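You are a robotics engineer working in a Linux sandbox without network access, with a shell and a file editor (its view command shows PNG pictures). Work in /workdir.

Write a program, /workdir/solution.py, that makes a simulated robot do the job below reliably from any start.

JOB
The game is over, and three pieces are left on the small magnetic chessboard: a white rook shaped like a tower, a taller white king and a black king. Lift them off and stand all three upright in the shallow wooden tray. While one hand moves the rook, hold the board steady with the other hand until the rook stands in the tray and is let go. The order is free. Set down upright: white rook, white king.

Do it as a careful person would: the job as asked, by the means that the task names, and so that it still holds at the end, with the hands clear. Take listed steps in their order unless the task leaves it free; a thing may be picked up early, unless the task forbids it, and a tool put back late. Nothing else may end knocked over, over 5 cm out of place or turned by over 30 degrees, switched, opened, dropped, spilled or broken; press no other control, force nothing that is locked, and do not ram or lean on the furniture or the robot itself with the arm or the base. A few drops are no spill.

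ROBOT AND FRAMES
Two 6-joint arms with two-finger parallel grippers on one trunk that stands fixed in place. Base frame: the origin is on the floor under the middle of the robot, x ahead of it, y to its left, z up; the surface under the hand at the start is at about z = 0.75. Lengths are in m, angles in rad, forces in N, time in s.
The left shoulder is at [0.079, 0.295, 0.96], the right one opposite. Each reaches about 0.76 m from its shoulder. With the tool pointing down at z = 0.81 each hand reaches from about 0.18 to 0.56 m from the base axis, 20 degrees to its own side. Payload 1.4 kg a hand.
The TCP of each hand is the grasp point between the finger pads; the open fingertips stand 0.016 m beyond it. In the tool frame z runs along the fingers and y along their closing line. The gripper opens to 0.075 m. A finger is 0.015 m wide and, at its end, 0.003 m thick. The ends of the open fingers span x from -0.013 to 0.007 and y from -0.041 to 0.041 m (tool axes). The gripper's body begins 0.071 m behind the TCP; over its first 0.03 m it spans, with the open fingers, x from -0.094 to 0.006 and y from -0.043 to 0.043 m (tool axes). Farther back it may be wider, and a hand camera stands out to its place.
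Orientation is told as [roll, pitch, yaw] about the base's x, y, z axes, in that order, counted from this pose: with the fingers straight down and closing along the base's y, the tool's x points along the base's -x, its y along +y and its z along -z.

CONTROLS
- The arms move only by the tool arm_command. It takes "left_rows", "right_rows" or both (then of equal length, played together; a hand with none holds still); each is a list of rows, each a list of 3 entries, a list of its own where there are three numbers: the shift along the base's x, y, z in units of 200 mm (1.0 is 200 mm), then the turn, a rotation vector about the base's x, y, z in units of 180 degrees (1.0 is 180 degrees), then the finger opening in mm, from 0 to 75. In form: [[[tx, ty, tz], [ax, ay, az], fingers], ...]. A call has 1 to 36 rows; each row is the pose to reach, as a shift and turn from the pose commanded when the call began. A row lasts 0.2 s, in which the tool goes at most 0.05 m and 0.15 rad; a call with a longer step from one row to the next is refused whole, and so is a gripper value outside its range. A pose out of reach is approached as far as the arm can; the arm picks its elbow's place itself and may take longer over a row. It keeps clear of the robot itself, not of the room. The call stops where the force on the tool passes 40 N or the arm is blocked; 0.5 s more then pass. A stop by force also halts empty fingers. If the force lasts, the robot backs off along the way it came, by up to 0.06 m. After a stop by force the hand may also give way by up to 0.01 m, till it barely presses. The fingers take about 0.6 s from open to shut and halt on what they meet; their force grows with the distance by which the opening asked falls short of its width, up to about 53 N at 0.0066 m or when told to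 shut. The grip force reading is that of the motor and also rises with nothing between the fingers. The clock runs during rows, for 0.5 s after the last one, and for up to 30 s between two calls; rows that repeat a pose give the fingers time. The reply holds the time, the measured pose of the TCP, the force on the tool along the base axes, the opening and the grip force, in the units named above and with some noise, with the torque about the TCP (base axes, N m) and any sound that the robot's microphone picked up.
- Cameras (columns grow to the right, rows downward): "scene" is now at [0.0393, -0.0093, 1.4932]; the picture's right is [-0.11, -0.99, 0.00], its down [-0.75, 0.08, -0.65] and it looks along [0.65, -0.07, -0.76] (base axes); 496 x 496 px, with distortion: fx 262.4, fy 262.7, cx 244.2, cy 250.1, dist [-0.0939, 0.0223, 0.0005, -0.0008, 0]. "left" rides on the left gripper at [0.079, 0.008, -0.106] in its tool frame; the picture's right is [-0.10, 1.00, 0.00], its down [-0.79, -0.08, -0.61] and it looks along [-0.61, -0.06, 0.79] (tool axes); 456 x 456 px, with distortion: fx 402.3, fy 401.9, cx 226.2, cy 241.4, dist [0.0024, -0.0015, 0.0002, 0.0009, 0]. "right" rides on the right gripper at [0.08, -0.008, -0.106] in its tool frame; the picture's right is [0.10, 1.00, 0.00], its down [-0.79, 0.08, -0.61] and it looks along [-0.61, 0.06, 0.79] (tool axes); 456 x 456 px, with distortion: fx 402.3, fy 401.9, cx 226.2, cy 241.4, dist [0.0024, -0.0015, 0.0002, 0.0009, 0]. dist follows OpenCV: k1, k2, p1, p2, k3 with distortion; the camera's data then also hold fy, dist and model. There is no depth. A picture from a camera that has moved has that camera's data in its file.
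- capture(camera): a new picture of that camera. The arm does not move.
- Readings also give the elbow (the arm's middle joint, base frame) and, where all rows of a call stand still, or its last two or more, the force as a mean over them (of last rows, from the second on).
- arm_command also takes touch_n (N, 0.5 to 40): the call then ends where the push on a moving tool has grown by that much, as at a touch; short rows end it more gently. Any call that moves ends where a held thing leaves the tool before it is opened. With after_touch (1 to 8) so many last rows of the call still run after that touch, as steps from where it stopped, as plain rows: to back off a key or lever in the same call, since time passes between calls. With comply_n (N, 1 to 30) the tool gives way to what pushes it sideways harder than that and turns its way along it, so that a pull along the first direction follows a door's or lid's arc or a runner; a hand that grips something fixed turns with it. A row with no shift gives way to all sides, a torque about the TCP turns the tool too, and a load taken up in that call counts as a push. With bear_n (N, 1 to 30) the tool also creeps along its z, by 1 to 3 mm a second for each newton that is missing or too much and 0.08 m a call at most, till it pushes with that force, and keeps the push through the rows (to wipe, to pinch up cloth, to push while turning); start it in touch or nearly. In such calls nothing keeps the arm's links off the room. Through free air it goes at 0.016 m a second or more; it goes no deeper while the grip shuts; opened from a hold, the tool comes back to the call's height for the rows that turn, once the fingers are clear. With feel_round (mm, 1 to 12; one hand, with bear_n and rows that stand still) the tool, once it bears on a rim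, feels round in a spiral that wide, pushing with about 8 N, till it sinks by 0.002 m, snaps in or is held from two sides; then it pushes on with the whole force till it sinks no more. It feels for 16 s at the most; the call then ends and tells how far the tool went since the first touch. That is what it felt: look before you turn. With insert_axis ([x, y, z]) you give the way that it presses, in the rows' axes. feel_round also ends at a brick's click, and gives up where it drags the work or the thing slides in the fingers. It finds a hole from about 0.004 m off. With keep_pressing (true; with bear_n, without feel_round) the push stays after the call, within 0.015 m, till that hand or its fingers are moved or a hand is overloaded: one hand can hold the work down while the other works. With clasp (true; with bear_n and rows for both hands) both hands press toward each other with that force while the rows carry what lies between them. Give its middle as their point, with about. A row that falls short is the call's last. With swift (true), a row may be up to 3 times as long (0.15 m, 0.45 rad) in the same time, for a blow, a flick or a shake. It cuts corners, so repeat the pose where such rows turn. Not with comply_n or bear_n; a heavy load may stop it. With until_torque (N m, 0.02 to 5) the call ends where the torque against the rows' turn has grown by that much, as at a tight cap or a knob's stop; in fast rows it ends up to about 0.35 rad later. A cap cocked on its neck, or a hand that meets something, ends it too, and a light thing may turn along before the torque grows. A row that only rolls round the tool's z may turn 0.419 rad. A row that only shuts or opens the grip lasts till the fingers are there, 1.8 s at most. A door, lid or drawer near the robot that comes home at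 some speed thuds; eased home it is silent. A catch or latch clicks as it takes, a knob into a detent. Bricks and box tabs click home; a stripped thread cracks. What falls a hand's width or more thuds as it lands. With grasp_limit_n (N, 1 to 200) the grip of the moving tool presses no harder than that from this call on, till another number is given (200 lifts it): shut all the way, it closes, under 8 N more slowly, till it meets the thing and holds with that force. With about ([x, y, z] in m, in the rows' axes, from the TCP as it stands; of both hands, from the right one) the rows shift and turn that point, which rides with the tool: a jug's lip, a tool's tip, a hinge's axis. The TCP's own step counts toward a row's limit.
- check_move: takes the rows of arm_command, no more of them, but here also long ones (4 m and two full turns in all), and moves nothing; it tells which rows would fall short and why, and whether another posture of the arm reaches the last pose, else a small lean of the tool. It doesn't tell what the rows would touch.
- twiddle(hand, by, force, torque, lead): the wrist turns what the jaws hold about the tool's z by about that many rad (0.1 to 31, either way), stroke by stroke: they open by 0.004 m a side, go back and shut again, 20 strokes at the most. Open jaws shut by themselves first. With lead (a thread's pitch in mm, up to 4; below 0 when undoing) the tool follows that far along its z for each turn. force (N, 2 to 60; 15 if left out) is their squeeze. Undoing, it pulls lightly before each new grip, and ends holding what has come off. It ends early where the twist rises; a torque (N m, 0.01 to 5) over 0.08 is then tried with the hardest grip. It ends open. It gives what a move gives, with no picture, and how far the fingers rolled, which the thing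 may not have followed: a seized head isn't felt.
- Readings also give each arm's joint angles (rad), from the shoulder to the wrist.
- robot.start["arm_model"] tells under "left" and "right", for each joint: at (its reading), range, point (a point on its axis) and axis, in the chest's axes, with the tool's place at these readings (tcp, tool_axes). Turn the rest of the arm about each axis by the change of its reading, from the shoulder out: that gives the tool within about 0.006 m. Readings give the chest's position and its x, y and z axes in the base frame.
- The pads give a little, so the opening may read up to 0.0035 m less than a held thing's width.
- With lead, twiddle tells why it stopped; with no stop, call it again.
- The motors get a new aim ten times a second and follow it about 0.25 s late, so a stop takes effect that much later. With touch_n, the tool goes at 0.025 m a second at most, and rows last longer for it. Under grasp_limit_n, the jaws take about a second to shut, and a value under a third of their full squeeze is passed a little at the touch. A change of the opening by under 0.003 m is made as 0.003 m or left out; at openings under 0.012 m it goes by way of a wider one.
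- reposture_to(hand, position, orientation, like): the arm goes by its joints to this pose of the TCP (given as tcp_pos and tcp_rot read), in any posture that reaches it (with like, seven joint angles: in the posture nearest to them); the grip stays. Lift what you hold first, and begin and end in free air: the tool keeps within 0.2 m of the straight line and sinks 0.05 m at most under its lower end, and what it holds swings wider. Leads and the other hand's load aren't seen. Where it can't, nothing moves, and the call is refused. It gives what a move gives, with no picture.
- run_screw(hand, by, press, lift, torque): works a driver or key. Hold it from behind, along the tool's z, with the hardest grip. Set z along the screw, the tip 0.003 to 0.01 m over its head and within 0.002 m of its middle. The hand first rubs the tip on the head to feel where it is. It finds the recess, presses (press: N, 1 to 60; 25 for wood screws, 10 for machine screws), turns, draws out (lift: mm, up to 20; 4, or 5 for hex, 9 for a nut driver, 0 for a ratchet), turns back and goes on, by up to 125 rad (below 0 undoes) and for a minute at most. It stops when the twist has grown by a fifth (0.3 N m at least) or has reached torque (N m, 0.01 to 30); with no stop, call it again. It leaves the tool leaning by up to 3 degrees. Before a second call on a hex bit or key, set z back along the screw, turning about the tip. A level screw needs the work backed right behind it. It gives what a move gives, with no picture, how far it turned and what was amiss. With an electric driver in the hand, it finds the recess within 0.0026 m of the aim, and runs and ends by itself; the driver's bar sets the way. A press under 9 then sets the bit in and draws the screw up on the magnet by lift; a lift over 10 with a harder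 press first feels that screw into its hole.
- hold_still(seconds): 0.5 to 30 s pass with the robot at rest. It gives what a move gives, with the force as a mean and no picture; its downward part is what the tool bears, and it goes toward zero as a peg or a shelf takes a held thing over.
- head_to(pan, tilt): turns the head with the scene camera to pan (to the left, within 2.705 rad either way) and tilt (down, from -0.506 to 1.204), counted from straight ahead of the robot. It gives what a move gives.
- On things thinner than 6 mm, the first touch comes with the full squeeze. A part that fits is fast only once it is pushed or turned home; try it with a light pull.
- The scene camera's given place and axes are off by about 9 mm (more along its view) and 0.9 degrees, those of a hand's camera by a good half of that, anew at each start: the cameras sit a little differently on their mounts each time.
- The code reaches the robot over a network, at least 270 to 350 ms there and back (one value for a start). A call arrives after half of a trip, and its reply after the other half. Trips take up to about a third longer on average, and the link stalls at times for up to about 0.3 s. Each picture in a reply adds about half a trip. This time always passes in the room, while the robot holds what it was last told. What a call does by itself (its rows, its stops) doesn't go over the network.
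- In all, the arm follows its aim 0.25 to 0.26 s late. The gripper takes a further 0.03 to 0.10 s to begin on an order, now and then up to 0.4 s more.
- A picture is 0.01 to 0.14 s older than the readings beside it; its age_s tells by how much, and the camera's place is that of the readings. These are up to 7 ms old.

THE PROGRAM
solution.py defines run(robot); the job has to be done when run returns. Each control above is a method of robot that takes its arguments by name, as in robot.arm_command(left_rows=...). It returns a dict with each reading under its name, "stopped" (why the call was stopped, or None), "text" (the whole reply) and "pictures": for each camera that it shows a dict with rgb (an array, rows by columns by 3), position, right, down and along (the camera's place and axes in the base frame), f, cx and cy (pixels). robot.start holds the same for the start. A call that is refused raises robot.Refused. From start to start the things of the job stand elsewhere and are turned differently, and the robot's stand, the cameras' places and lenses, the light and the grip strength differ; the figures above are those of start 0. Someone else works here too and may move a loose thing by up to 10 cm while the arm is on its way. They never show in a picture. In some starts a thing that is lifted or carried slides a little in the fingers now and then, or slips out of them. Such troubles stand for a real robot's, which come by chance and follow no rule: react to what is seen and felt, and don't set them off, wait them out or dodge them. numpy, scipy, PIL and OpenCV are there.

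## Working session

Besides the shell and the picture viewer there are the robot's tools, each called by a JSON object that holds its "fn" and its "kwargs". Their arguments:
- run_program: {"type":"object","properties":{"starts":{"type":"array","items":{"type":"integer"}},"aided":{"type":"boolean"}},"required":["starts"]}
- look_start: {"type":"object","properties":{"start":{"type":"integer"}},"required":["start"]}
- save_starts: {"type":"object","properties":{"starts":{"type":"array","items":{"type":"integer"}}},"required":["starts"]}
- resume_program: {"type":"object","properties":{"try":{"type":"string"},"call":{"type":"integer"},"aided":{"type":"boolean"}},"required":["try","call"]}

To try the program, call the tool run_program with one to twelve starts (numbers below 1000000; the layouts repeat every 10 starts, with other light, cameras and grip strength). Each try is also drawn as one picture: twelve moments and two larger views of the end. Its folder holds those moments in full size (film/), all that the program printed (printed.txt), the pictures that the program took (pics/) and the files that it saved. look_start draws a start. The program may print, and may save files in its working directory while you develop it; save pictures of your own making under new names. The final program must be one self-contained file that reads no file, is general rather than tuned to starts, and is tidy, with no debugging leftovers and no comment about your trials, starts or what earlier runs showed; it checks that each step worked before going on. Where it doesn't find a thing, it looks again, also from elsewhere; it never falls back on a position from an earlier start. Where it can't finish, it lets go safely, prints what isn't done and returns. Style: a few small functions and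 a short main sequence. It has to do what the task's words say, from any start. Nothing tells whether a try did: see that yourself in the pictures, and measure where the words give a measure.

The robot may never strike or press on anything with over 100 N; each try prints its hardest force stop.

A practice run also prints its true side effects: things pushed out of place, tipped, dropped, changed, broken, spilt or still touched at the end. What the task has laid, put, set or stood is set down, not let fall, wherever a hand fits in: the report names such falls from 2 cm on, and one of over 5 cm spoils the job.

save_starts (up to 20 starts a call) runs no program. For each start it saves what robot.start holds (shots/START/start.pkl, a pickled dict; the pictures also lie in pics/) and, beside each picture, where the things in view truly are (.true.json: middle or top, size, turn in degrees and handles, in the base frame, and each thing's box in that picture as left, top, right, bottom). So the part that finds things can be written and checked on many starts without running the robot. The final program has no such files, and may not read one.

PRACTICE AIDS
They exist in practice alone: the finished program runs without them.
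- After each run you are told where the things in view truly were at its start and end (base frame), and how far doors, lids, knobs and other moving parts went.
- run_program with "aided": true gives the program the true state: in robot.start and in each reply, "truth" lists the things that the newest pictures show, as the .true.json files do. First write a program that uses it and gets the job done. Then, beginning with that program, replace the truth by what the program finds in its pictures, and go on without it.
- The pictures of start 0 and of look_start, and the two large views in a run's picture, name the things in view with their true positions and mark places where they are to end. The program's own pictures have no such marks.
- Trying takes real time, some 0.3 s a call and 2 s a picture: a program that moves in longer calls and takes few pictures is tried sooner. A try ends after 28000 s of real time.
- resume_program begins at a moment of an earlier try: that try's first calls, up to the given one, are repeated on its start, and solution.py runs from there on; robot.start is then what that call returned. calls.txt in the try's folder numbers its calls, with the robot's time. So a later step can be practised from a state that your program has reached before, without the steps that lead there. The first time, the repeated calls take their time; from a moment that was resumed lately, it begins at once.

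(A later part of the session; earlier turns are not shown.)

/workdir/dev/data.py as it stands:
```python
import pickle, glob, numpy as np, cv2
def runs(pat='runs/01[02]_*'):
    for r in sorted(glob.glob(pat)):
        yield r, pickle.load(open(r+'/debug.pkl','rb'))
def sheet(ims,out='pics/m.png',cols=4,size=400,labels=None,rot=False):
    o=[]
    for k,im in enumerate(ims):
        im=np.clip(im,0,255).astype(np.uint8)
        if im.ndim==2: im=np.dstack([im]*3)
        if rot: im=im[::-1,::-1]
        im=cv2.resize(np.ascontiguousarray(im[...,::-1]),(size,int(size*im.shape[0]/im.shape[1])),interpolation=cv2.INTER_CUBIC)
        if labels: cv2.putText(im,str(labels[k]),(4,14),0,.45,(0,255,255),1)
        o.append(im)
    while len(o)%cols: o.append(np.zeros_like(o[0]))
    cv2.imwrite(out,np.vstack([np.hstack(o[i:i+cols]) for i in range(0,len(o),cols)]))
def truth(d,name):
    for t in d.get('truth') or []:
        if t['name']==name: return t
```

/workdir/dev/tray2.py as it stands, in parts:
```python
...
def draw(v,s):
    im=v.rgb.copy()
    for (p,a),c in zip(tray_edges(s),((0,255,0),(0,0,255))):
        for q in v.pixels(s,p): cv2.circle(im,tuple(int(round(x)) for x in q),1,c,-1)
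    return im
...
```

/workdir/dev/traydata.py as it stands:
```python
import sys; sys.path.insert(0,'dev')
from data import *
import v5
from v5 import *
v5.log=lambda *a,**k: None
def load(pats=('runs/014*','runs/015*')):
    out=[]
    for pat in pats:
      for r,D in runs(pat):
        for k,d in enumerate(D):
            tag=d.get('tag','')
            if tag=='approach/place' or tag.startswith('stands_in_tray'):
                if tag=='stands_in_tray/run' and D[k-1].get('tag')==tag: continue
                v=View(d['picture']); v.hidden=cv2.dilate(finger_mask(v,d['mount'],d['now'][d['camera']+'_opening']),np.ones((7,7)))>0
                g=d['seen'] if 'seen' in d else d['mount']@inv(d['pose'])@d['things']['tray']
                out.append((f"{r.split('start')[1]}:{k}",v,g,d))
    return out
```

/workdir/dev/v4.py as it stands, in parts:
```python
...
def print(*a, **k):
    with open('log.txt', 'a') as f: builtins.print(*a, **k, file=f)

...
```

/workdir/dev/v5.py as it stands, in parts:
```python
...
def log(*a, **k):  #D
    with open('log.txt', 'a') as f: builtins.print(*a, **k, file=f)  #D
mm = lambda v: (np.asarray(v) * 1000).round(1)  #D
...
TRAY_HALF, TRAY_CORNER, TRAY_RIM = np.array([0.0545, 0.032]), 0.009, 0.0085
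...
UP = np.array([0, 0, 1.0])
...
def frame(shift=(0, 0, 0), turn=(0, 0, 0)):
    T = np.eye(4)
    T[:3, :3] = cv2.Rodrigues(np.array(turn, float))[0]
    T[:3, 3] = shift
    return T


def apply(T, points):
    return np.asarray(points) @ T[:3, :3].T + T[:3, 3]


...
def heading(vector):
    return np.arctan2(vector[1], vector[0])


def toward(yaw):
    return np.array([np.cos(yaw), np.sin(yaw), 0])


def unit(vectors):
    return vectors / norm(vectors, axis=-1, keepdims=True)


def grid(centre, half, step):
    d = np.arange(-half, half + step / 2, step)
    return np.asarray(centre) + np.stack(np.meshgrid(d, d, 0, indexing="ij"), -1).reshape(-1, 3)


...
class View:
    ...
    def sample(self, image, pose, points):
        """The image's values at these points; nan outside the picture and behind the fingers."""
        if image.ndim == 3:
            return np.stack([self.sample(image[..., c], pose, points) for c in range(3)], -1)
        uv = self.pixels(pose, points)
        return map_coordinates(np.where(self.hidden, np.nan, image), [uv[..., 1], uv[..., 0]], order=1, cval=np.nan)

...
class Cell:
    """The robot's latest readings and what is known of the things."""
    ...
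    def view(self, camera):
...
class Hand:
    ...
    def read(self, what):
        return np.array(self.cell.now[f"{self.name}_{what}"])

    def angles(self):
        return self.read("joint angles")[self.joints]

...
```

View /workdir/pics/m.png

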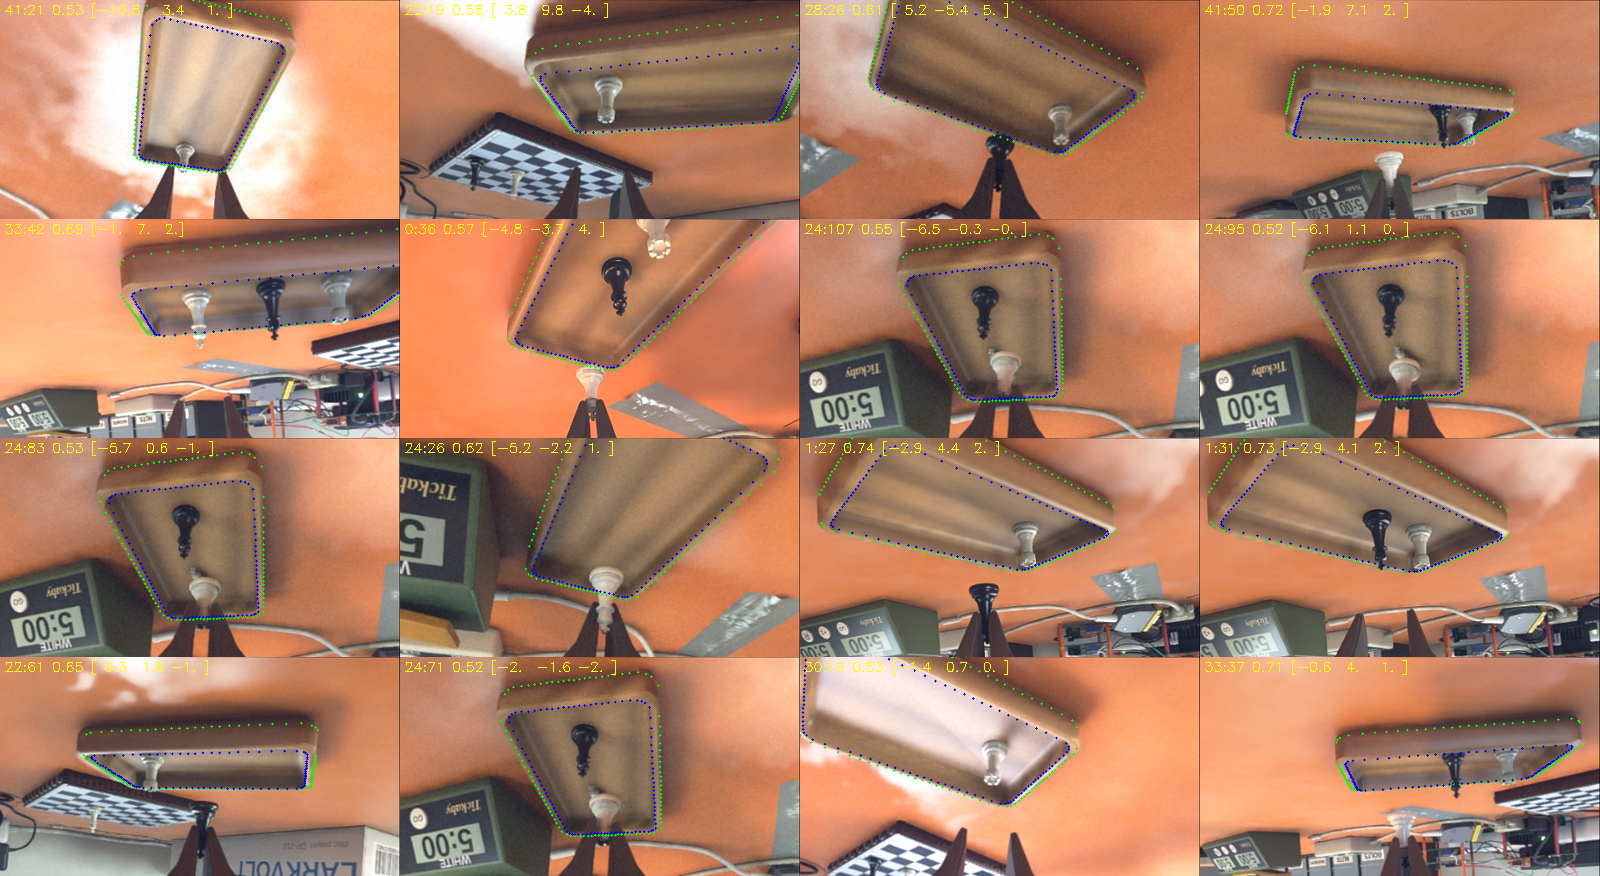

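```bash
cd /workdir && cat > dev/t36.py <<'EOF'
from tray2 import *
S=load(); GT=pickle.load(open('dev/traygt.pkl','rb'))
ring = np.array([toward(yaw)[:2] for yaw in np.linspace(0, 2 * np.pi, 96, endpoint=False)])
ring *= TRAY_HALF / abs(ring).max(1, keepdims=True)
core = ring.clip(TRAY_CORNER - TRAY_HALF, TRAY_HALF - TRAY_CORNER); out = unit(ring - core)
paths={'near':[(-2-k*.7,9.5+k*.7) for k in range(7,0,-1)]+[(-2,9.5),(-1,9.3),(0,8.5)]+[(0,z) for z in np.arange(7.5,-3,-1.)]+[(k,-3.5) for k in (0,1,2,3,4.5,6)],
       'far':[(-4-k,0) for k in (6,4.5,3,2,1)]+[(-3.5,z) for z in np.arange(0,9,1.)]+[(-2.7,9.2),(-1.5,9.5)]+[(-1+k*.7,9.5+k*.7) for k in range(1,6)]}
for side,path in paths.items():
    acc=[]
    for n,v,g,d in S:
        T=GT[n]; c=unit(inv(T)[:2,3]-ring); c=(c*out).sum(1)
        sel=c>0.3 if side=='near' else c<-0.3
        pts=np.array([np.c_[core+(TRAY_CORNER+r/1000)*out,np.full(96,z/1000)][sel] for r,z in path])
        col=v.sample(np.log(cv2.GaussianBlur(v.rgb,(0,0),0.8)+8),T,pts)
        f=np.dstack([col.mean(2)/.12,col@(1.5,-2,.85)/.12,col@(1,-1,0)/.06,col@(0,1,-1)/.06])
        acc.append(np.nanmean(np.tanh(f[2:]-f[:-2]),1))
    acc=np.array(acc); print(side,' bright / tone / r-g / g-b : p10 p50 p90')
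    for k,p in enumerate(path[1:-1]): print(f'{p[0]:5.1f} {p[1]:5.1f}',' | '.join(' '.join(f'{x:5.2f}' for x in np.nanpercentile(acc[:,k,c],[10,50,90])) for c in range(4)))
EOF
python dev/t36.py 2>/dev/null
```

```text
near  bright / tone / r-g / g-b : p10 p50 p90
 -6.2  13.7 -0.41 -0.02  0.37 | -0.09 -0.00  0.10 | -0.15 -0.01  0.14 | -0.29 -0.04  0.21
 -5.5  13.0 -0.34 -0.04  0.29 | -0.11 -0.02  0.10 | -0.16 -0.02  0.12 | -0.28 -0.04  0.15
 -4.8  12.3 -0.36 -0.07  0.24 | -0.11 -0.03  0.06 | -0.15 -0.03  0.11 | -0.30 -0.06  0.19
 -4.1  11.6 -0.37 -0.09  0.33 | -0.14 -0.02  0.06 | -0.18 -0.03  0.10 | -0.33 -0.07  0.21
 -3.4  10.9 -0.22  0.02  0.61 | -0.08  0.03  0.16 | -0.16  0.01  0.16 | -0.25  0.06  0.40
 -2.7  10.2 -0.04  0.42  0.87 |  0.00  0.26  0.50 | -0.12  0.08  0.42 | -0.19  0.27  0.73
 -2.0   9.5 -0.44  0.40  0.84 | -0.04  0.30  0.56 | -0.05  0.32  0.74 | -0.28  0.43  0.90
 -1.0   9.3 -0.95 -0.54  0.17 | -0.37  0.14  0.38 |  0.28  0.77  0.92 | -0.16  0.49  0.85
  0.0   8.5 -0.98 -0.88 -0.04 | -0.29  0.05  0.34 |  0.24  0.80  0.95 | -0.38  0.34  0.70
  0.0   7.5 -0.96 -0.74 -0.31 | -0.05  0.15  0.41 |  0.26  0.59  0.85 | -0.60 -0.09  0.42
  0.0   6.5 -0.81 -0.61 -0.38 | -0.04  0.15  0.43 |  0.31  0.51  0.70 | -0.46 -0.15  0.43
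  0.0   5.5 -0.70 -0.48 -0.27 | -0.04  0.14  0.33 |  0.28  0.40  0.59 | -0.41 -0.21  0.39
  0.0   4.5 -0.68 -0.46 -0.20 | -0.04  0.16  0.27 |  0.24  0.36  0.54 | -0.46 -0.24  0.25
  0.0   3.5 -0.67 -0.50 -0.28 | -0.04  0.17  0.27 |  0.18  0.32  0.46 | -0.55 -0.35  0.16
  0.0   2.5 -0.69 -0.53 -0.35 | -0.04  0.17  0.29 |  0.14  0.30  0.44 | -0.65 -0.46  0.01
  0.0   1.5 -0.76 -0.58 -0.33 |  0.00  0.18  0.33 |  0.07  0.26  0.45 | -0.72 -0.54 -0.27
  0.0   0.5 -0.82 -0.60 -0.34 |  0.02  0.22  0.41 | -0.02  0.27  0.53 | -0.76 -0.66 -0.37
  0.0  -0.5 -0.81 -0.59 -0.02 |  0.05  0.33  0.56 | -0.07  0.43  0.72 | -0.86 -0.62 -0.11
  0.0  -1.5 -0.76 -0.39  0.31 |  0.14  0.42  0.66 |  0.08  0.55  0.82 | -0.85 -0.35  0.39
  0.0  -2.5 -0.56  0.00  0.48 |  0.02  0.30  0.57 |  0.05  0.50  0.80 | -0.74  0.25  0.78
  0.0  -3.5 -0.20  0.49  0.83 | -0.10  0.17  0.34 |  0.06  0.35  0.64 | -0.11  0.65  0.88
  1.0  -3.5  0.22  0.74  0.90 | -0.07  0.12  0.24 | -0.12  0.24  0.49 |  0.42  0.75  0.89
  2.0  -3.5  0.57  0.71  0.83 | -0.01  0.12  0.22 | -0.04  0.17  0.47 |  0.40  0.74  0.85
  3.0  -3.5  0.62  0.74  0.84 |  0.01  0.12  0.25 | -0.20  0.16  0.52 |  0.24  0.66  0.91
  4.5  -3.5  0.53  0.73  0.89 | -0.07  0.14  0.29 | -0.43  0.08  0.51 | -0.14  0.55  0.89
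far  bright / tone / r-g / g-b : p10 p50 p90
 -8.5   0.0 -0.60 -0.27 -0.05 | -0.17 -0.08  0.01 | -0.20  0.07  0.28 | -0.37 -0.07  0.23
 -7.0   0.0 -0.58 -0.16  0.11 | -0.15 -0.05  0.04 | -0.28 -0.00  0.29 | -0.43 -0.10  0.20
 -6.0   0.0 -0.53 -0.15  0.19 | -0.15 -0.04  0.03 | -0.23 -0.04  0.27 | -0.39 -0.10  0.18
 -5.0   0.0 -0.62 -0.29  0.07 | -0.18 -0.06  0.02 | -0.26  0.05  0.35 | -0.39 -0.10  0.25
 -3.5   0.0 -0.65 -0.41 -0.06 | -0.17 -0.08 -0.01 | -0.21  0.10  0.35 | -0.41 -0.15  0.24
 -3.5   1.0 -0.60 -0.44 -0.11 | -0.15 -0.07  0.02 | -0.26  0.14  0.29 | -0.41 -0.18  0.20
 -3.5   2.0 -0.60 -0.43 -0.10 | -0.14 -0.05  0.04 | -0.17  0.17  0.31 | -0.35 -0.11  0.21
 -3.5   3.0 -0.43 -0.25 -0.02 | -0.08 -0.02  0.06 |  0.00  0.15  0.28 | -0.21 -0.02  0.17
 -3.5   4.0 -0.21 -0.02  0.17 | -0.01  0.03  0.07 |  0.01  0.09  0.23 | -0.05  0.05  0.16
 -3.5   5.0 -0.02  0.16  0.32 |  0.01  0.06  0.10 | -0.01  0.07  0.18 |  0.02  0.12  0.22
 -3.5   6.0  0.13  0.29  0.42 |  0.01  0.07  0.12 | -0.01  0.08  0.17 |  0.09  0.21  0.39
 -3.5   7.0  0.29  0.50  0.66 |  0.03  0.10  0.23 | -0.12  0.02  0.22 |  0.09  0.37  0.57
 -3.5   8.0  0.71  0.91  0.98 |  0.33  0.55  0.77 | -0.73 -0.02  0.63 | -0.38  0.36  0.80
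 -2.7   9.2  0.71  0.96  1.00 |  0.67  0.82  0.92 | -0.66  0.36  0.90 | -0.45  0.23  0.83
 -1.5   9.5 -0.01  0.43  0.89 |  0.71  0.87  0.96 |  0.17  0.87  0.99 | -0.21  0.34  0.88
 -0.3  10.2 -0.44  0.02  0.51 |  0.44  0.66  0.88 |  0.32  0.86  0.97 | -0.30  0.55  0.85
  0.4  10.9 -0.26  0.03  0.21 |  0.06  0.17  0.33 |  0.13  0.33  0.60 | -0.13  0.24  0.51
  1.1  11.6 -0.20  0.02  0.15 | -0.06  0.04  0.11 | -0.05  0.09  0.26 | -0.09  0.11  0.29
  1.8  12.3 -0.19  0.00  0.14 | -0.11  0.02  0.08 | -0.13  0.04  0.24 | -0.16  0.08  0.25
```

```bash
cd /workdir && cat > dev/tray3.py <<'EOF'
from traydata import *
from tray2 import draw
import os
BRIGHT,WARM=(2.5,2.5,2.5),(13,-15,4)
BRIGHT=np.array(BRIGHT); WARM=np.array(WARM)
TABLES={
'a':[(1,0,(0,6.5),(-1.7,9.5)),(1,1,(-2.5,10),(0,7)),(1,0,(0,-2.5),(3,-4)),(1,0,(0,-2),(0,2)),(1,0,(-4,11.5),(-2,9.5)),
     (0,0,(-3.5,6.5),(-1.5,9.5)),(0,1,(-3.5,8),(0.4,10.9))],
'b':[(1,0,(0,6.5),(-1.7,9.5)),(1,1,(-2.5,10),(0,7)),(1,0,(0,-2.5),(3,-4)),
     (0,0,(-3.5,6.5),(-1.5,9.5)),(0,1,(-3.5,8),(0.4,10.9))],
'c':[(1,0,(0,6.5),(-1.7,9.5)),(1,1,(-2.5,10),(0,7)),(1,0,(0,-2.5),(3,-4)),(1,1,(0,0),(1,-4)),
     (0,0,(-3.5,6.5),(-1.5,9.5)),(0,1,(-3.5,8),(0.4,10.9))],
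}
def pairs(tray,table,count):
    ring = np.array([toward(yaw)[:2] for yaw in np.linspace(0, 2 * np.pi, count, endpoint=False)])
    ring *= TRAY_HALF / abs(ring).max(1, keepdims=True)
    core = ring.clip(TRAY_CORNER - TRAY_HALF, TRAY_HALF - TRAY_CORNER)
    out = unit(ring - core)
    near = ((inv(tray)[:2, 3] - ring) * out).sum(1) > 0
    return [(f,*[np.c_[core+(TRAY_CORNER+r/1000)*out,np.full(count,z/1000)][near==n] for r,z in (a,b)]) for n,f,a,b in table]
def features(view,s=0.8):
    colour=np.log(cv2.GaussianBlur(view.rgb,(0,0),s)+8)
    return colour@BRIGHT, colour@WARM
def search(view,F,table,tray,reach,step,turns,depths,guess,count=64):
    shifts=np.vstack([grid(k*inv(tray)[:3,3]/inv(tray)[2,3],reach,step) for k in depths]); options=[]
    for turn in np.radians(turns):
        trial=tray@frame(turn=turn*UP)
        t=np.hstack([np.tanh(view.sample(F[f],trial,b+shifts[:,None])-view.sample(F[f],trial,a+shifts[:,None])) for f,a,b in pairs(trial,table,count)])
        score=np.nansum(t,1)/t.shape[1]-((apply(inv(guess)@trial,shifts)[:,2])/0.04)**2
        k=score.argmax()
        options.append((score[k],trial@frame(shifts[k]),np.isfinite(t[k]).mean()))
    return max(options,key=lambda o:o[0])
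def locate(view,guess,table,wide=True):
    F=features(view); out=[]
    starts=[guess]+([search(view,features(view,2),table,guess,0.11,0.003,range(-30,31,6),[0],guess,32)[1]] if wide else [])
    for tray in starts:
        tray=search(view,F,table,tray,0.012,0.002,range(-9,10,3),(-.004,0,.004),guess)[1]
        out.append(search(view,F,table,tray,0.003,0.001,np.arange(-2,2.1,1),np.arange(-3,4)/1000,guess))
    return max(out,key=lambda o:o[0])
S=load(); GT=pickle.load(open('dev/traygt.pkl','rb'))
def one(a):
    i,key,mode=a; n,v,g,d=S[i]; rng=np.random.default_rng(i)
    g2=GT[n]@(frame(rng.normal(0,(.005,.005,.002)),rng.normal(0,.05)*UP) if mode=='near' else frame(np.r_[rng.uniform(-.07,.07,2),rng.normal(0,.002)],rng.uniform(-.4,.4)*UP))
    sc,s,vis=locate(v,g2,TABLES[key],mode!='near'); e=inv(GT[n])@s
    return s,np.r_[mm(e[:3,3]),np.degrees(heading(e[:,0])),sc,sc/vis,vis]
if __name__=='__main__':
    from multiprocessing import Pool
    np.set_printoptions(precision=2,suppress=True,linewidth=150); ims=[];lab=[]
    for key in sys.argv[2:]:
        with Pool(2) as p: R=p.map(one,[(i,key,sys.argv[1]) for i in range(len(S))])
        A=np.array([r[1] for r in R]); print(key); print(np.percentile(A,[0,5,50,95,100],axis=0))
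        for i in np.argsort(-norm(A[:,:3],axis=1))[:8]:
            print('  ',S[i][0],A[i]); ims.append(draw(S[i][1],R[i][0])[:230]); lab.append(key+' '+S[i][0])
    sheet(ims,labels=lab)
EOF
time python dev/tray3.py near a b c
```

```text
a
[[ -7.5  -10.3   -5.2   -4.66   0.29   0.58   0.39]
 [ -2.29  -2.19  -2.29  -1.64   0.41   0.67   0.47]
 [  0.     0.05  -0.2   -0.     0.67   0.79   0.89]
 [  4.3    2.3    1.49   2.1    0.81   0.92   1.  ]
 [  9.6    4.2    6.     4.51   0.86   0.98   1.  ]]
   41:40 [ 8.4  -9.3  -5.2  -0.26  0.54  0.67  0.8 ]
   41:41 [ 9.6  -6.1  -4.3   0.3   0.52  0.7   0.75]
   22:19 [ -3.4  -10.3    3.7   -0.54   0.65   0.83   0.79]
   30:41 [ 4.7  -4.3   6.    3.6   0.58  0.58  0.99]
   41:15 [-7.5   0.5   3.5   0.61  0.4   0.83  0.48]
   1:20 [ 8.2   0.5  -1.1  -1.38  0.46  0.94  0.49]
   41:16 [-5.4  -0.1   2.8   0.79  0.41  0.88  0.47]
   41:21 [ 3.1   0.8  -4.2   0.48  0.5   0.59  0.85]
b
[[ -9.9  -11.2   -8.8   -2.54   0.35   0.62   0.47]
 [ -3.27  -3.1   -1.8   -1.64   0.49   0.71   0.57]
 [  0.     0.    -0.1    0.17   0.74   0.86   0.88]
 [  3.99   3.18   2.29   2.53   0.89   0.95   1.  ]
 [ 13.2    6.8    4.3    5.13   0.92   0.98   1.  ]]
   24:55 [13.2   5.8  -8.8   1.44  0.46  0.81  0.57]
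   22:19 [ -3.5  -11.2    3.7   -2.54   0.7    0.91   0.77]
   29:36 [-9.9   0.3   2.2   0.34  0.82  0.82  0.99]
   1:20 [ 9.2  -0.4  -1.1  -0.38  0.57  0.95  0.6 ]
   28:32 [-6.8   3.2  -4.7  -2.01  0.65  0.78  0.83]
   41:15 [-7.5   0.5   3.5   0.61  0.49  0.83  0.59]
   28:14 [ 2.4  -5.8   4.3   2.39  0.73  0.86  0.86]
   41:50 [-1.    6.8   1.7  -1.98  0.75  0.75  1.  ]
c
[[ -7.5  -11.2   -6.8   -2.86   0.32   0.62   0.41]
 [ -2.58  -4.09  -2.2   -1.66   0.44   0.72   0.52]
 [  0.2    0.    -0.2    0.13   0.7    0.82   0.87]
 [  4.29   2.5    1.49   2.72   0.84   0.94   1.  ]
 [ 11.5    5.9    3.7    5.13   0.89   0.98   1.  ]]
   24:55 [11.5   5.9  -6.8   0.44  0.39  0.75  0.52]
   22:19 [ -3.5  -11.2    3.7   -2.54   0.64   0.85   0.76]
   41:41 [ 7.6  -6.2  -4.3   0.3   0.5   0.72  0.69]
   1:20 [ 9.2  -0.4  -1.1  -0.38  0.51  0.95  0.54]
   41:15 [-7.5   0.5   3.5   0.61  0.44  0.83  0.53]
   28:28 [-5.5   2.7  -4.1  -0.87  0.56  0.69  0.81]
   22:15 [ 0.5  -6.4   0.9  -1.64  0.69  0.89  0.77]
   41:16 [-5.4  -0.1   2.8   0.79  0.46  0.88  0.52]
real	0m39.683s
user	1m7.002s
sys	0m0.929s
```

View /workdir/pics/m.png

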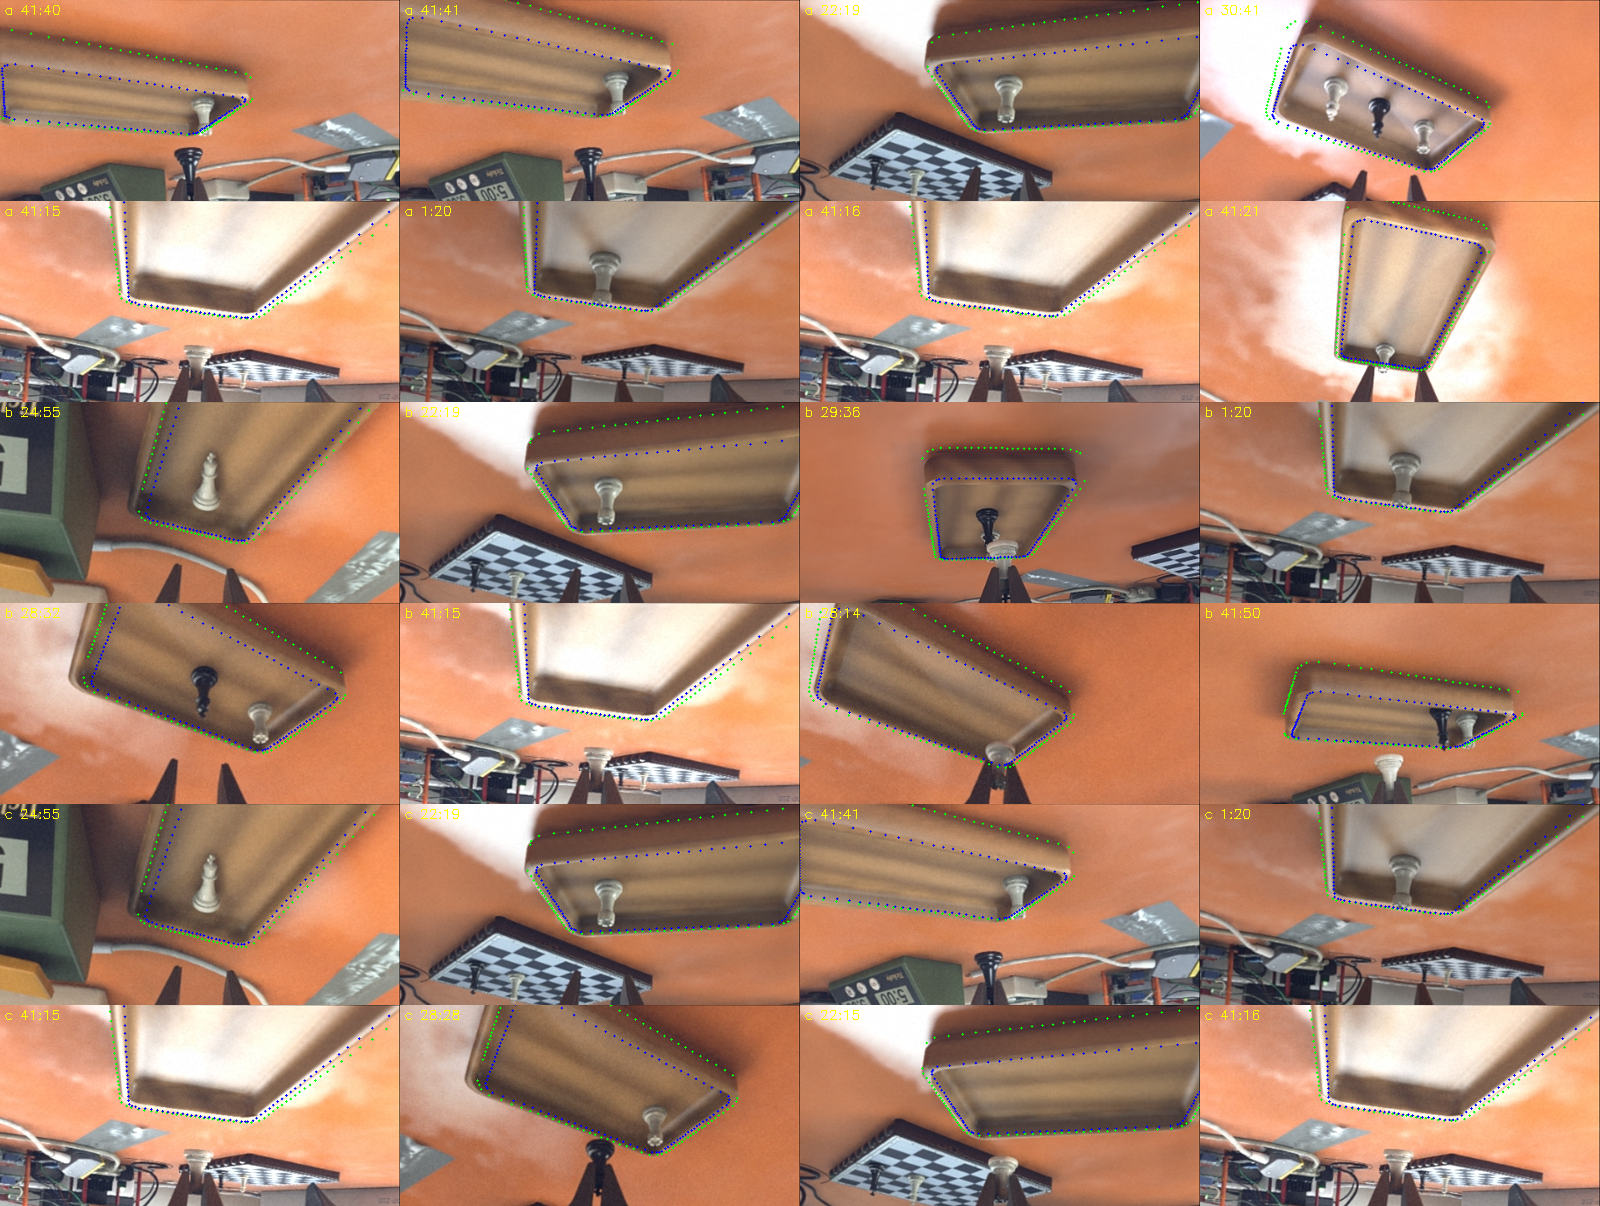

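```bash
cd /workdir && python - <<'EOF'
s=open('dev/tray3.py').read()
s=s.replace("def search(view,F,table,tray,reach,step,turns,depths,guess,count=64):","def search(view,F,table,tray,reach,step,turns,depths,guess,count=64,unseen=0.65):")
s=s.replace("score=np.nansum(t,1)/t.shape[1]-((apply(inv(guess)@trial,shifts)[:,2])/0.04)**2","score=np.nan_to_num(t,nan=unseen).mean(1)-((apply(inv(guess)@trial,shifts)[:,2])/0.035)**2")
s=s.replace("[0],guess,32)","[0],guess,32,0.15)")
s=s.replace("options.append((score[k],trial@frame(shifts[k]),np.isfinite(t[k]).mean()))","options.append((score[k],trial@frame(shifts[k]),np.isfinite(t[k]).mean(),np.nanmean(t[k])))")
s=s.replace("return max(out,key=lambda o:o[0])","return max(out,key=lambda o:(o[3]-0.3)*o[2])")
s=s.replace("sc,s,vis=locate","_,s,vis,sc=locate").replace("sc,sc/vis,vis]","sc,(sc-.3)*vis,vis]")
s=s.replace("'c':[","'d':[(1,0,(0,6.5),(-1.7,9.5)),(1,1,(-2.5,10),(0,7)),(1,0,(0,-2.5),(3,-4)),(1,0,(-4,11.5),(-2,9.5)),\n     (0,0,(-3.5,6.5),(-1.5,9.5)),(0,1,(-3.5,8),(0.4,10.9)),(0,0,(-3.5,7.5),(-2.2,9.4))],\n'c':[")
open('dev/tray3.py','w').write(s)
EOF
time python dev/tray3.py near a b d 2>/dev/null;  time python dev/tray3.py wide a b 2>/dev/null
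```

```text
a
[[-21.3  -10.3   -4.2   -4.66   0.58   0.17   0.39]
 [ -5.17  -1.89  -1.8   -1.7    0.7    0.26   0.46]
 [ -0.1   -0.    -0.1    0.07   0.8    0.41   0.88]
 [  2.19   2.79   2.5    1.59   0.95   0.52   1.  ]
 [  4.7    5.     6.     3.81   0.99   0.56   1.  ]]
   33:28 [-21.3    2.4    4.6   -0.44   0.89   0.3    0.52]
   33:21 [-14.5    4.6    4.5   -4.08   0.86   0.27   0.48]
   33:17 [-10.5    4.1    3.1   -2.05   0.9    0.3    0.5 ]
   22:19 [ -3.4  -10.3    3.7   -0.54   0.85   0.44   0.79]
   31:15 [-10.9    0.8    2.     0.38   0.98   0.35   0.51]
   30:41 [ 4.7  -4.3   6.    3.6   0.58  0.28  0.99]
   26:19 [-6.2  -1.6   4.3   1.15  0.83  0.26  0.49]
   31:16 [-6.7   0.7   2.5  -0.09  0.99  0.33  0.48]
b
[[-10.5  -11.3   -4.7   -3.49   0.62   0.23   0.46]
 [ -5.5   -3.99  -1.3   -1.7    0.75   0.3    0.54]
 [ -0.3   -0.15   0.35   0.33   0.87   0.47   0.88]
 [  2.     4.19   3.1    2.47   0.97   0.59   1.  ]
 [  4.2   10.1    4.3    4.56   0.99   0.62   1.  ]]
   22:19 [ -3.5  -11.3    3.7   -1.54   0.94   0.49   0.76]
   41:45 [-5.5  10.1   3.8  -3.49  0.73  0.29  0.68]
   33:17 [-10.5    4.1    3.1   -2.05   0.9    0.37   0.61]
   23:35 [1.1  9.5  0.4  0.51 0.74 0.4  0.91]
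   30:35 [-6.7  -5.1   4.    3.85  0.91  0.33  0.55]
   28:32 [-6.7   3.2  -4.7  -2.01  0.78  0.4   0.83]
   41:15 [-7.5   0.5   3.5   0.61  0.86  0.33  0.59]
   41:20 [-7.2   0.4   3.7   0.53  0.75  0.23  0.51]
d
[[ -9.5  -11.7   -2.5   -2.86   0.65   0.24   0.49]
 [ -3.7   -2.    -1.2   -1.48   0.72   0.31   0.57]
 [ -0.1    0.     0.2    0.15   0.83   0.45   0.9 ]
 [  1.7    3.19   1.89   1.53   0.96   0.56   1.  ]
 [  3.3    8.4    4.7    3.81   0.99   0.6    1.  ]]
   22:19 [ -3.6  -11.7    4.7   -1.54   0.88   0.45   0.77]
   33:17 [-9.5   4.1   3.1  -2.05  0.88  0.37  0.64]
   41:40 [-4.7   8.4   2.8  -2.26  0.71  0.29  0.71]
   41:15 [-7.5   0.9   2.5   0.61  0.89  0.36  0.61]
   33:21 [-5.9   0.7   1.5  -0.08  0.83  0.33  0.63]
   41:50 [-0.1   5.6   0.7  -0.98  0.72  0.42  1.  ]
   23:35 [ 0.3   5.3  -1.6   2.51  0.68  0.37  0.96]
   41:52 [0.8  5.3  0.5  0.31 0.73 0.42 0.98]
a
[[-85.1  -69.3   -3.2  -32.28    nan    nan   0.  ]
 [ -6.77  -2.4   -1.9   -1.82    nan    nan   0.45]
 [  0.1    0.05  -0.1   -0.03    nan    nan   0.88]
 [  3.27   2.9    2.59   1.29    nan    nan   1.  ]
 [ 45.1   37.8    5.1    2.53    nan    nan   1.  ]]
   23:15 [-85.1   37.8    5.1   -4.08    nan    nan   0.  ]
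   28:19 [ 45.1  -69.3    0.8  -32.28    nan    nan   0.  ]
   33:21 [-11.9    4.6    4.5   -3.3    0.87   0.28   0.48]
   41:14 [-13.3    0.7    2.3    0.99   0.78   0.27   0.56]
   1:31 [-11.6    2.9    1.9   -0.05   0.85   0.33   0.6 ]
   22:19 [ -3.7  -10.     3.7   -1.71   0.86   0.44   0.79]
   24:50 [-9.7  -1.5   3.3   0.29  0.75  0.24  0.52]
   30:35 [-7.3  -2.3   4.    0.31  0.83  0.27  0.5 ]
b
[[-84.3  -76.7   -3.2  -32.28    nan    nan   0.  ]
 [ -6.05  -4.77  -1.5   -1.9     nan    nan   0.54]
 [ -0.5   -0.2    0.4    0.2     nan    nan   0.88]
 [  2.6    4.29   3.49   2.35    nan    nan   1.  ]
 [ 85.6   37.     6.5   41.17    nan    nan   1.  ]]
   23:30 [ 85.6  -76.7    6.5   41.17   0.59   0.29   1.  ]
   23:15 [-84.3   37.     5.1   -1.08    nan    nan   0.  ]
   28:19 [ 45.1  -69.3    0.8  -32.28    nan    nan   0.  ]
   22:19 [ -3.8  -11.     3.7   -1.71   0.94   0.49   0.76]
   41:45 [-3.7  10.2   2.8  -6.88  0.77  0.32  0.68]
   33:17 [-9.9   4.1   3.1  -1.94  0.9   0.37  0.62]
   23:35 [1.2  9.5  0.4  0.13 0.74 0.4  0.91]
   41:16 [-8.2   0.2   3.8   0.91  0.91  0.35  0.57]
real	0m45.166s
user	1m12.133s
sys	0m0.838s

real	2m39.102s
user	4m53.815s
sys	0m5.454s
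```

{"fn": "save_starts", "kwargs": {"starts": [27,32,34,35,36,37,38,39]}}

```text
shots/27: start.pkl, pics/000_scene.true.json, pics/000_right.true.json, pics/000_left.true.json
shots/32: start.pkl, pics/000_scene.true.json, pics/000_right.true.json, pics/000_left.true.json
shots/34: start.pkl, pics/000_scene.true.json, pics/000_right.true.json, pics/000_left.true.json
shots/35: start.pkl, pics/000_scene.true.json, pics/000_right.true.json, pics/000_left.true.json
shots/36: start.pkl, pics/000_scene.true.json, pics/000_right.true.json, pics/000_left.true.json
shots/37: start.pkl, pics/000_scene.true.json, pics/000_right.true.json, pics/000_left.true.json
shots/38: start.pkl, pics/000_scene.true.json, pics/000_right.true.json, pics/000_left.true.json
shots/39: start.pkl, pics/000_scene.true.json, pics/000_right.true.json, pics/000_left.true.json
```

```bash
cd /workdir && cat > dev/t37.py <<'EOF'
import sys; sys.path.insert(0,'dev')
import v5,glob
from v5 import *
np.set_printoptions(precision=2,suppress=True,linewidth=170)
class R: pass
for f in sorted(glob.glob('shots/*/start.pkl'),key=lambda f:int(f.split('/')[1])):
    r=R(); r.start=pickle.load(open(f,'rb')); c=Cell(r)
    print(f.split('/')[1],*[(h.angles(),h.read('tcp_pos')) for h in c.hands])
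print(c.hands[0].limits.T)
EOF
python dev/t37.py | sed 's/array//g'
```

```text
0 (([0.27, 0.37, 1.54, 1.23, 1.57, 0.27]), ([0.37, 0.2 , 0.94])) (([0.57, 0.31, 1.51, 1.3 , 1.56, 0.56]), ([ 0.32, -0.11,  0.97]))
1 (([0.41, 0.05, 1.63, 1.46, 1.56, 0.41]), ([0.28, 0.19, 1.02])) (([0.56, 0.3 , 1.63, 1.21, 1.57, 0.55]), ([ 0.31, -0.11,  0.94]))
2 (([0.3 , 0.27, 1.67, 1.2 , 1.58, 0.3 ]), ([0.34, 0.2 , 0.94])) (([0.37, 0.36, 1.55, 1.24, 1.56, 0.36]), ([ 0.35, -0.17,  0.94]))
3 (([0.38, 0.38, 1.53, 1.23, 1.58, 0.38]), ([0.36, 0.16, 0.94])) (([0.53, 0.26, 1.42, 1.46, 1.58, 0.53]), ([ 0.31, -0.13,  1.01]))
4 (([0.71, 0.17, 1.56, 1.42, 1.57, 0.7 ]), ([0.25, 0.1 , 1.  ])) (([0.44, 0.1 , 1.61, 1.43, 1.57, 0.44]), ([ 0.28, -0.17,  1.01]))
5 (([0.59, 0.36, 1.44, 1.34, 1.56, 0.59]), ([0.32, 0.09, 0.97])) (([0.52, 0.24, 1.41, 1.49, 1.58, 0.52]), ([ 0.31, -0.14,  1.02]))
6 (([0.37, 0.36, 1.54, 1.23, 1.58, 0.37]), ([0.36, 0.17, 0.94])) (([0.74, 0.24, 1.52, 1.37, 1.57, 0.74]), ([ 0.26, -0.07,  0.99]))
7 (([0.2 , 0.12, 1.58, 1.44, 1.58, 0.2 ]), ([0.31, 0.24, 1.01])) (([0.79, 0.35, 1.57, 1.22, 1.58, 0.79]), ([ 0.27, -0.04,  0.94]))
8 (([0.49, 0.18, 1.67, 1.29, 1.56, 0.49]), ([0.3 , 0.15, 0.97])) (([0.6 , 0.37, 1.53, 1.23, 1.56, 0.6 ]), ([ 0.32, -0.09,  0.94]))
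9 (([0.52, 0.24, 1.43, 1.47, 1.57, 0.52]), ([0.3 , 0.13, 1.01])) (([0.56, 0.3 , 1.51, 1.34, 1.57, 0.56]), ([ 0.31, -0.11,  0.97]))
10 (([0.41, 0.42, 1.46, 1.25, 1.57, 0.41]), ([0.36, 0.15, 0.94])) (([0.63, 0.43, 1.45, 1.25, 1.56, 0.63]), ([ 0.33, -0.07,  0.94]))
11 (([0.38, 0.38, 1.52, 1.23, 1.58, 0.38]), ([0.36, 0.16, 0.94])) (([0.62, 0.41, 1.48, 1.25, 1.58, 0.61]), ([ 0.32, -0.08,  0.94]))
12 (([0.52, 0.25, 1.42, 1.46, 1.56, 0.52]), ([0.31, 0.13, 1.01])) (([0.58, 0.34, 1.58, 1.23, 1.56, 0.57]), ([ 0.31, -0.11,  0.94]))
13 (([0.71, 0.19, 1.49, 1.46, 1.56, 0.71]), ([0.26, 0.09, 1.01])) (([0.52, 0.24, 1.6 , 1.3 , 1.56, 0.52]), ([ 0.31, -0.13,  0.97]))
14 (([0.59, 0.37, 1.54, 1.24, 1.57, 0.59]), ([0.32, 0.1 , 0.94])) (([0.41, 0.43, 1.46, 1.25, 1.57, 0.41]), ([ 0.37, -0.15,  0.94]))
15 (([0.62, 0.41, 1.47, 1.25, 1.56, 0.62]), ([0.32, 0.08, 0.94])) (([0.45, 0.12, 1.59, 1.43, 1.56, 0.45]), ([ 0.29, -0.17,  1.01]))
16 (([0.48, 0.16, 1.64, 1.34, 1.58, 0.48]), ([0.3 , 0.16, 0.98])) (([0.42, 0.44, 1.44, 1.26, 1.56, 0.41]), ([ 0.37, -0.14,  0.94]))
17 (([0.29, 0.25, 1.7 , 1.19, 1.58, 0.28]), ([0.34, 0.21, 0.94])) (([0.63, 0.43, 1.45, 1.25, 1.58, 0.63]), ([ 0.33, -0.08,  0.94]))
18 (([0.31, 0.28, 1.66, 1.2 , 1.57, 0.31]), ([0.34, 0.19, 0.94])) (([0.75, 0.26, 1.41, 1.47, 1.56, 0.75]), ([ 0.26, -0.07,  1.01]))
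19 (([0.36, 0.35, 1.56, 1.23, 1.58, 0.36]), ([0.36, 0.17, 0.94])) (([0.46, 0.14, 1.59, 1.42, 1.56, 0.46]), ([ 0.29, -0.16,  1.  ]))
27 (([0.41, 0.05, 1.59, 1.5 , 1.56, 0.4 ]), ([0.27, 0.19, 1.03])) (([0.75, 0.25, 1.58, 1.32, 1.56, 0.74]), ([ 0.26, -0.07,  0.97]))
32 (([0.36, 0.35, 1.57, 1.22, 1.57, 0.36]), ([0.36, 0.17, 0.94])) (([0.42, 0.44, 1.44, 1.27, 1.56, 0.41]), ([ 0.36, -0.14,  0.94]))
34 (([0.58, 0.36, 1.55, 1.24, 1.58, 0.59]), ([0.32, 0.1 , 0.94])) (([0.35, 0.34, 1.58, 1.22, 1.57, 0.35]), ([ 0.35, -0.18,  0.94]))
35 (([0.57, 0.32, 1.6 , 1.21, 1.56, 0.56]), ([0.32, 0.11, 0.94])) (([0.41, 0.05, 1.64, 1.45, 1.56, 0.41]), ([ 0.28, -0.18,  1.01]))
36 (([0.52, 0.23, 1.59, 1.32, 1.58, 0.51]), ([0.3 , 0.14, 0.98])) (([0.41, 0.42, 1.46, 1.25, 1.57, 0.41]), ([ 0.37, -0.15,  0.94]))
37 (([0.33, 0.3 , 1.64, 1.21, 1.58, 0.32]), ([0.35, 0.19, 0.94])) (([0.73, 0.22, 1.51, 1.41, 1.58, 0.73]), ([ 0.26, -0.08,  1.  ]))
38 (([0.48, 0.16, 1.64, 1.33, 1.58, 0.47]), ([0.3 , 0.16, 0.98])) (([0.38, 0.38, 1.53, 1.23, 1.56, 0.38]), ([ 0.36, -0.16,  0.94]))
39 (([0.41, 0.42, 1.47, 1.25, 1.58, 0.4 ]), ([0.36, 0.15, 0.94])) (([0.54, 0.27, 1.45, 1.43, 1.58, 0.54]), ([ 0.31, -0.12,  1.  ]))
[[-2.58 -1.54  0.03 -1.54  0.03 -2.06]
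 [ 3.02  2.06  3.05  1.54  3.11  2.06]]
```

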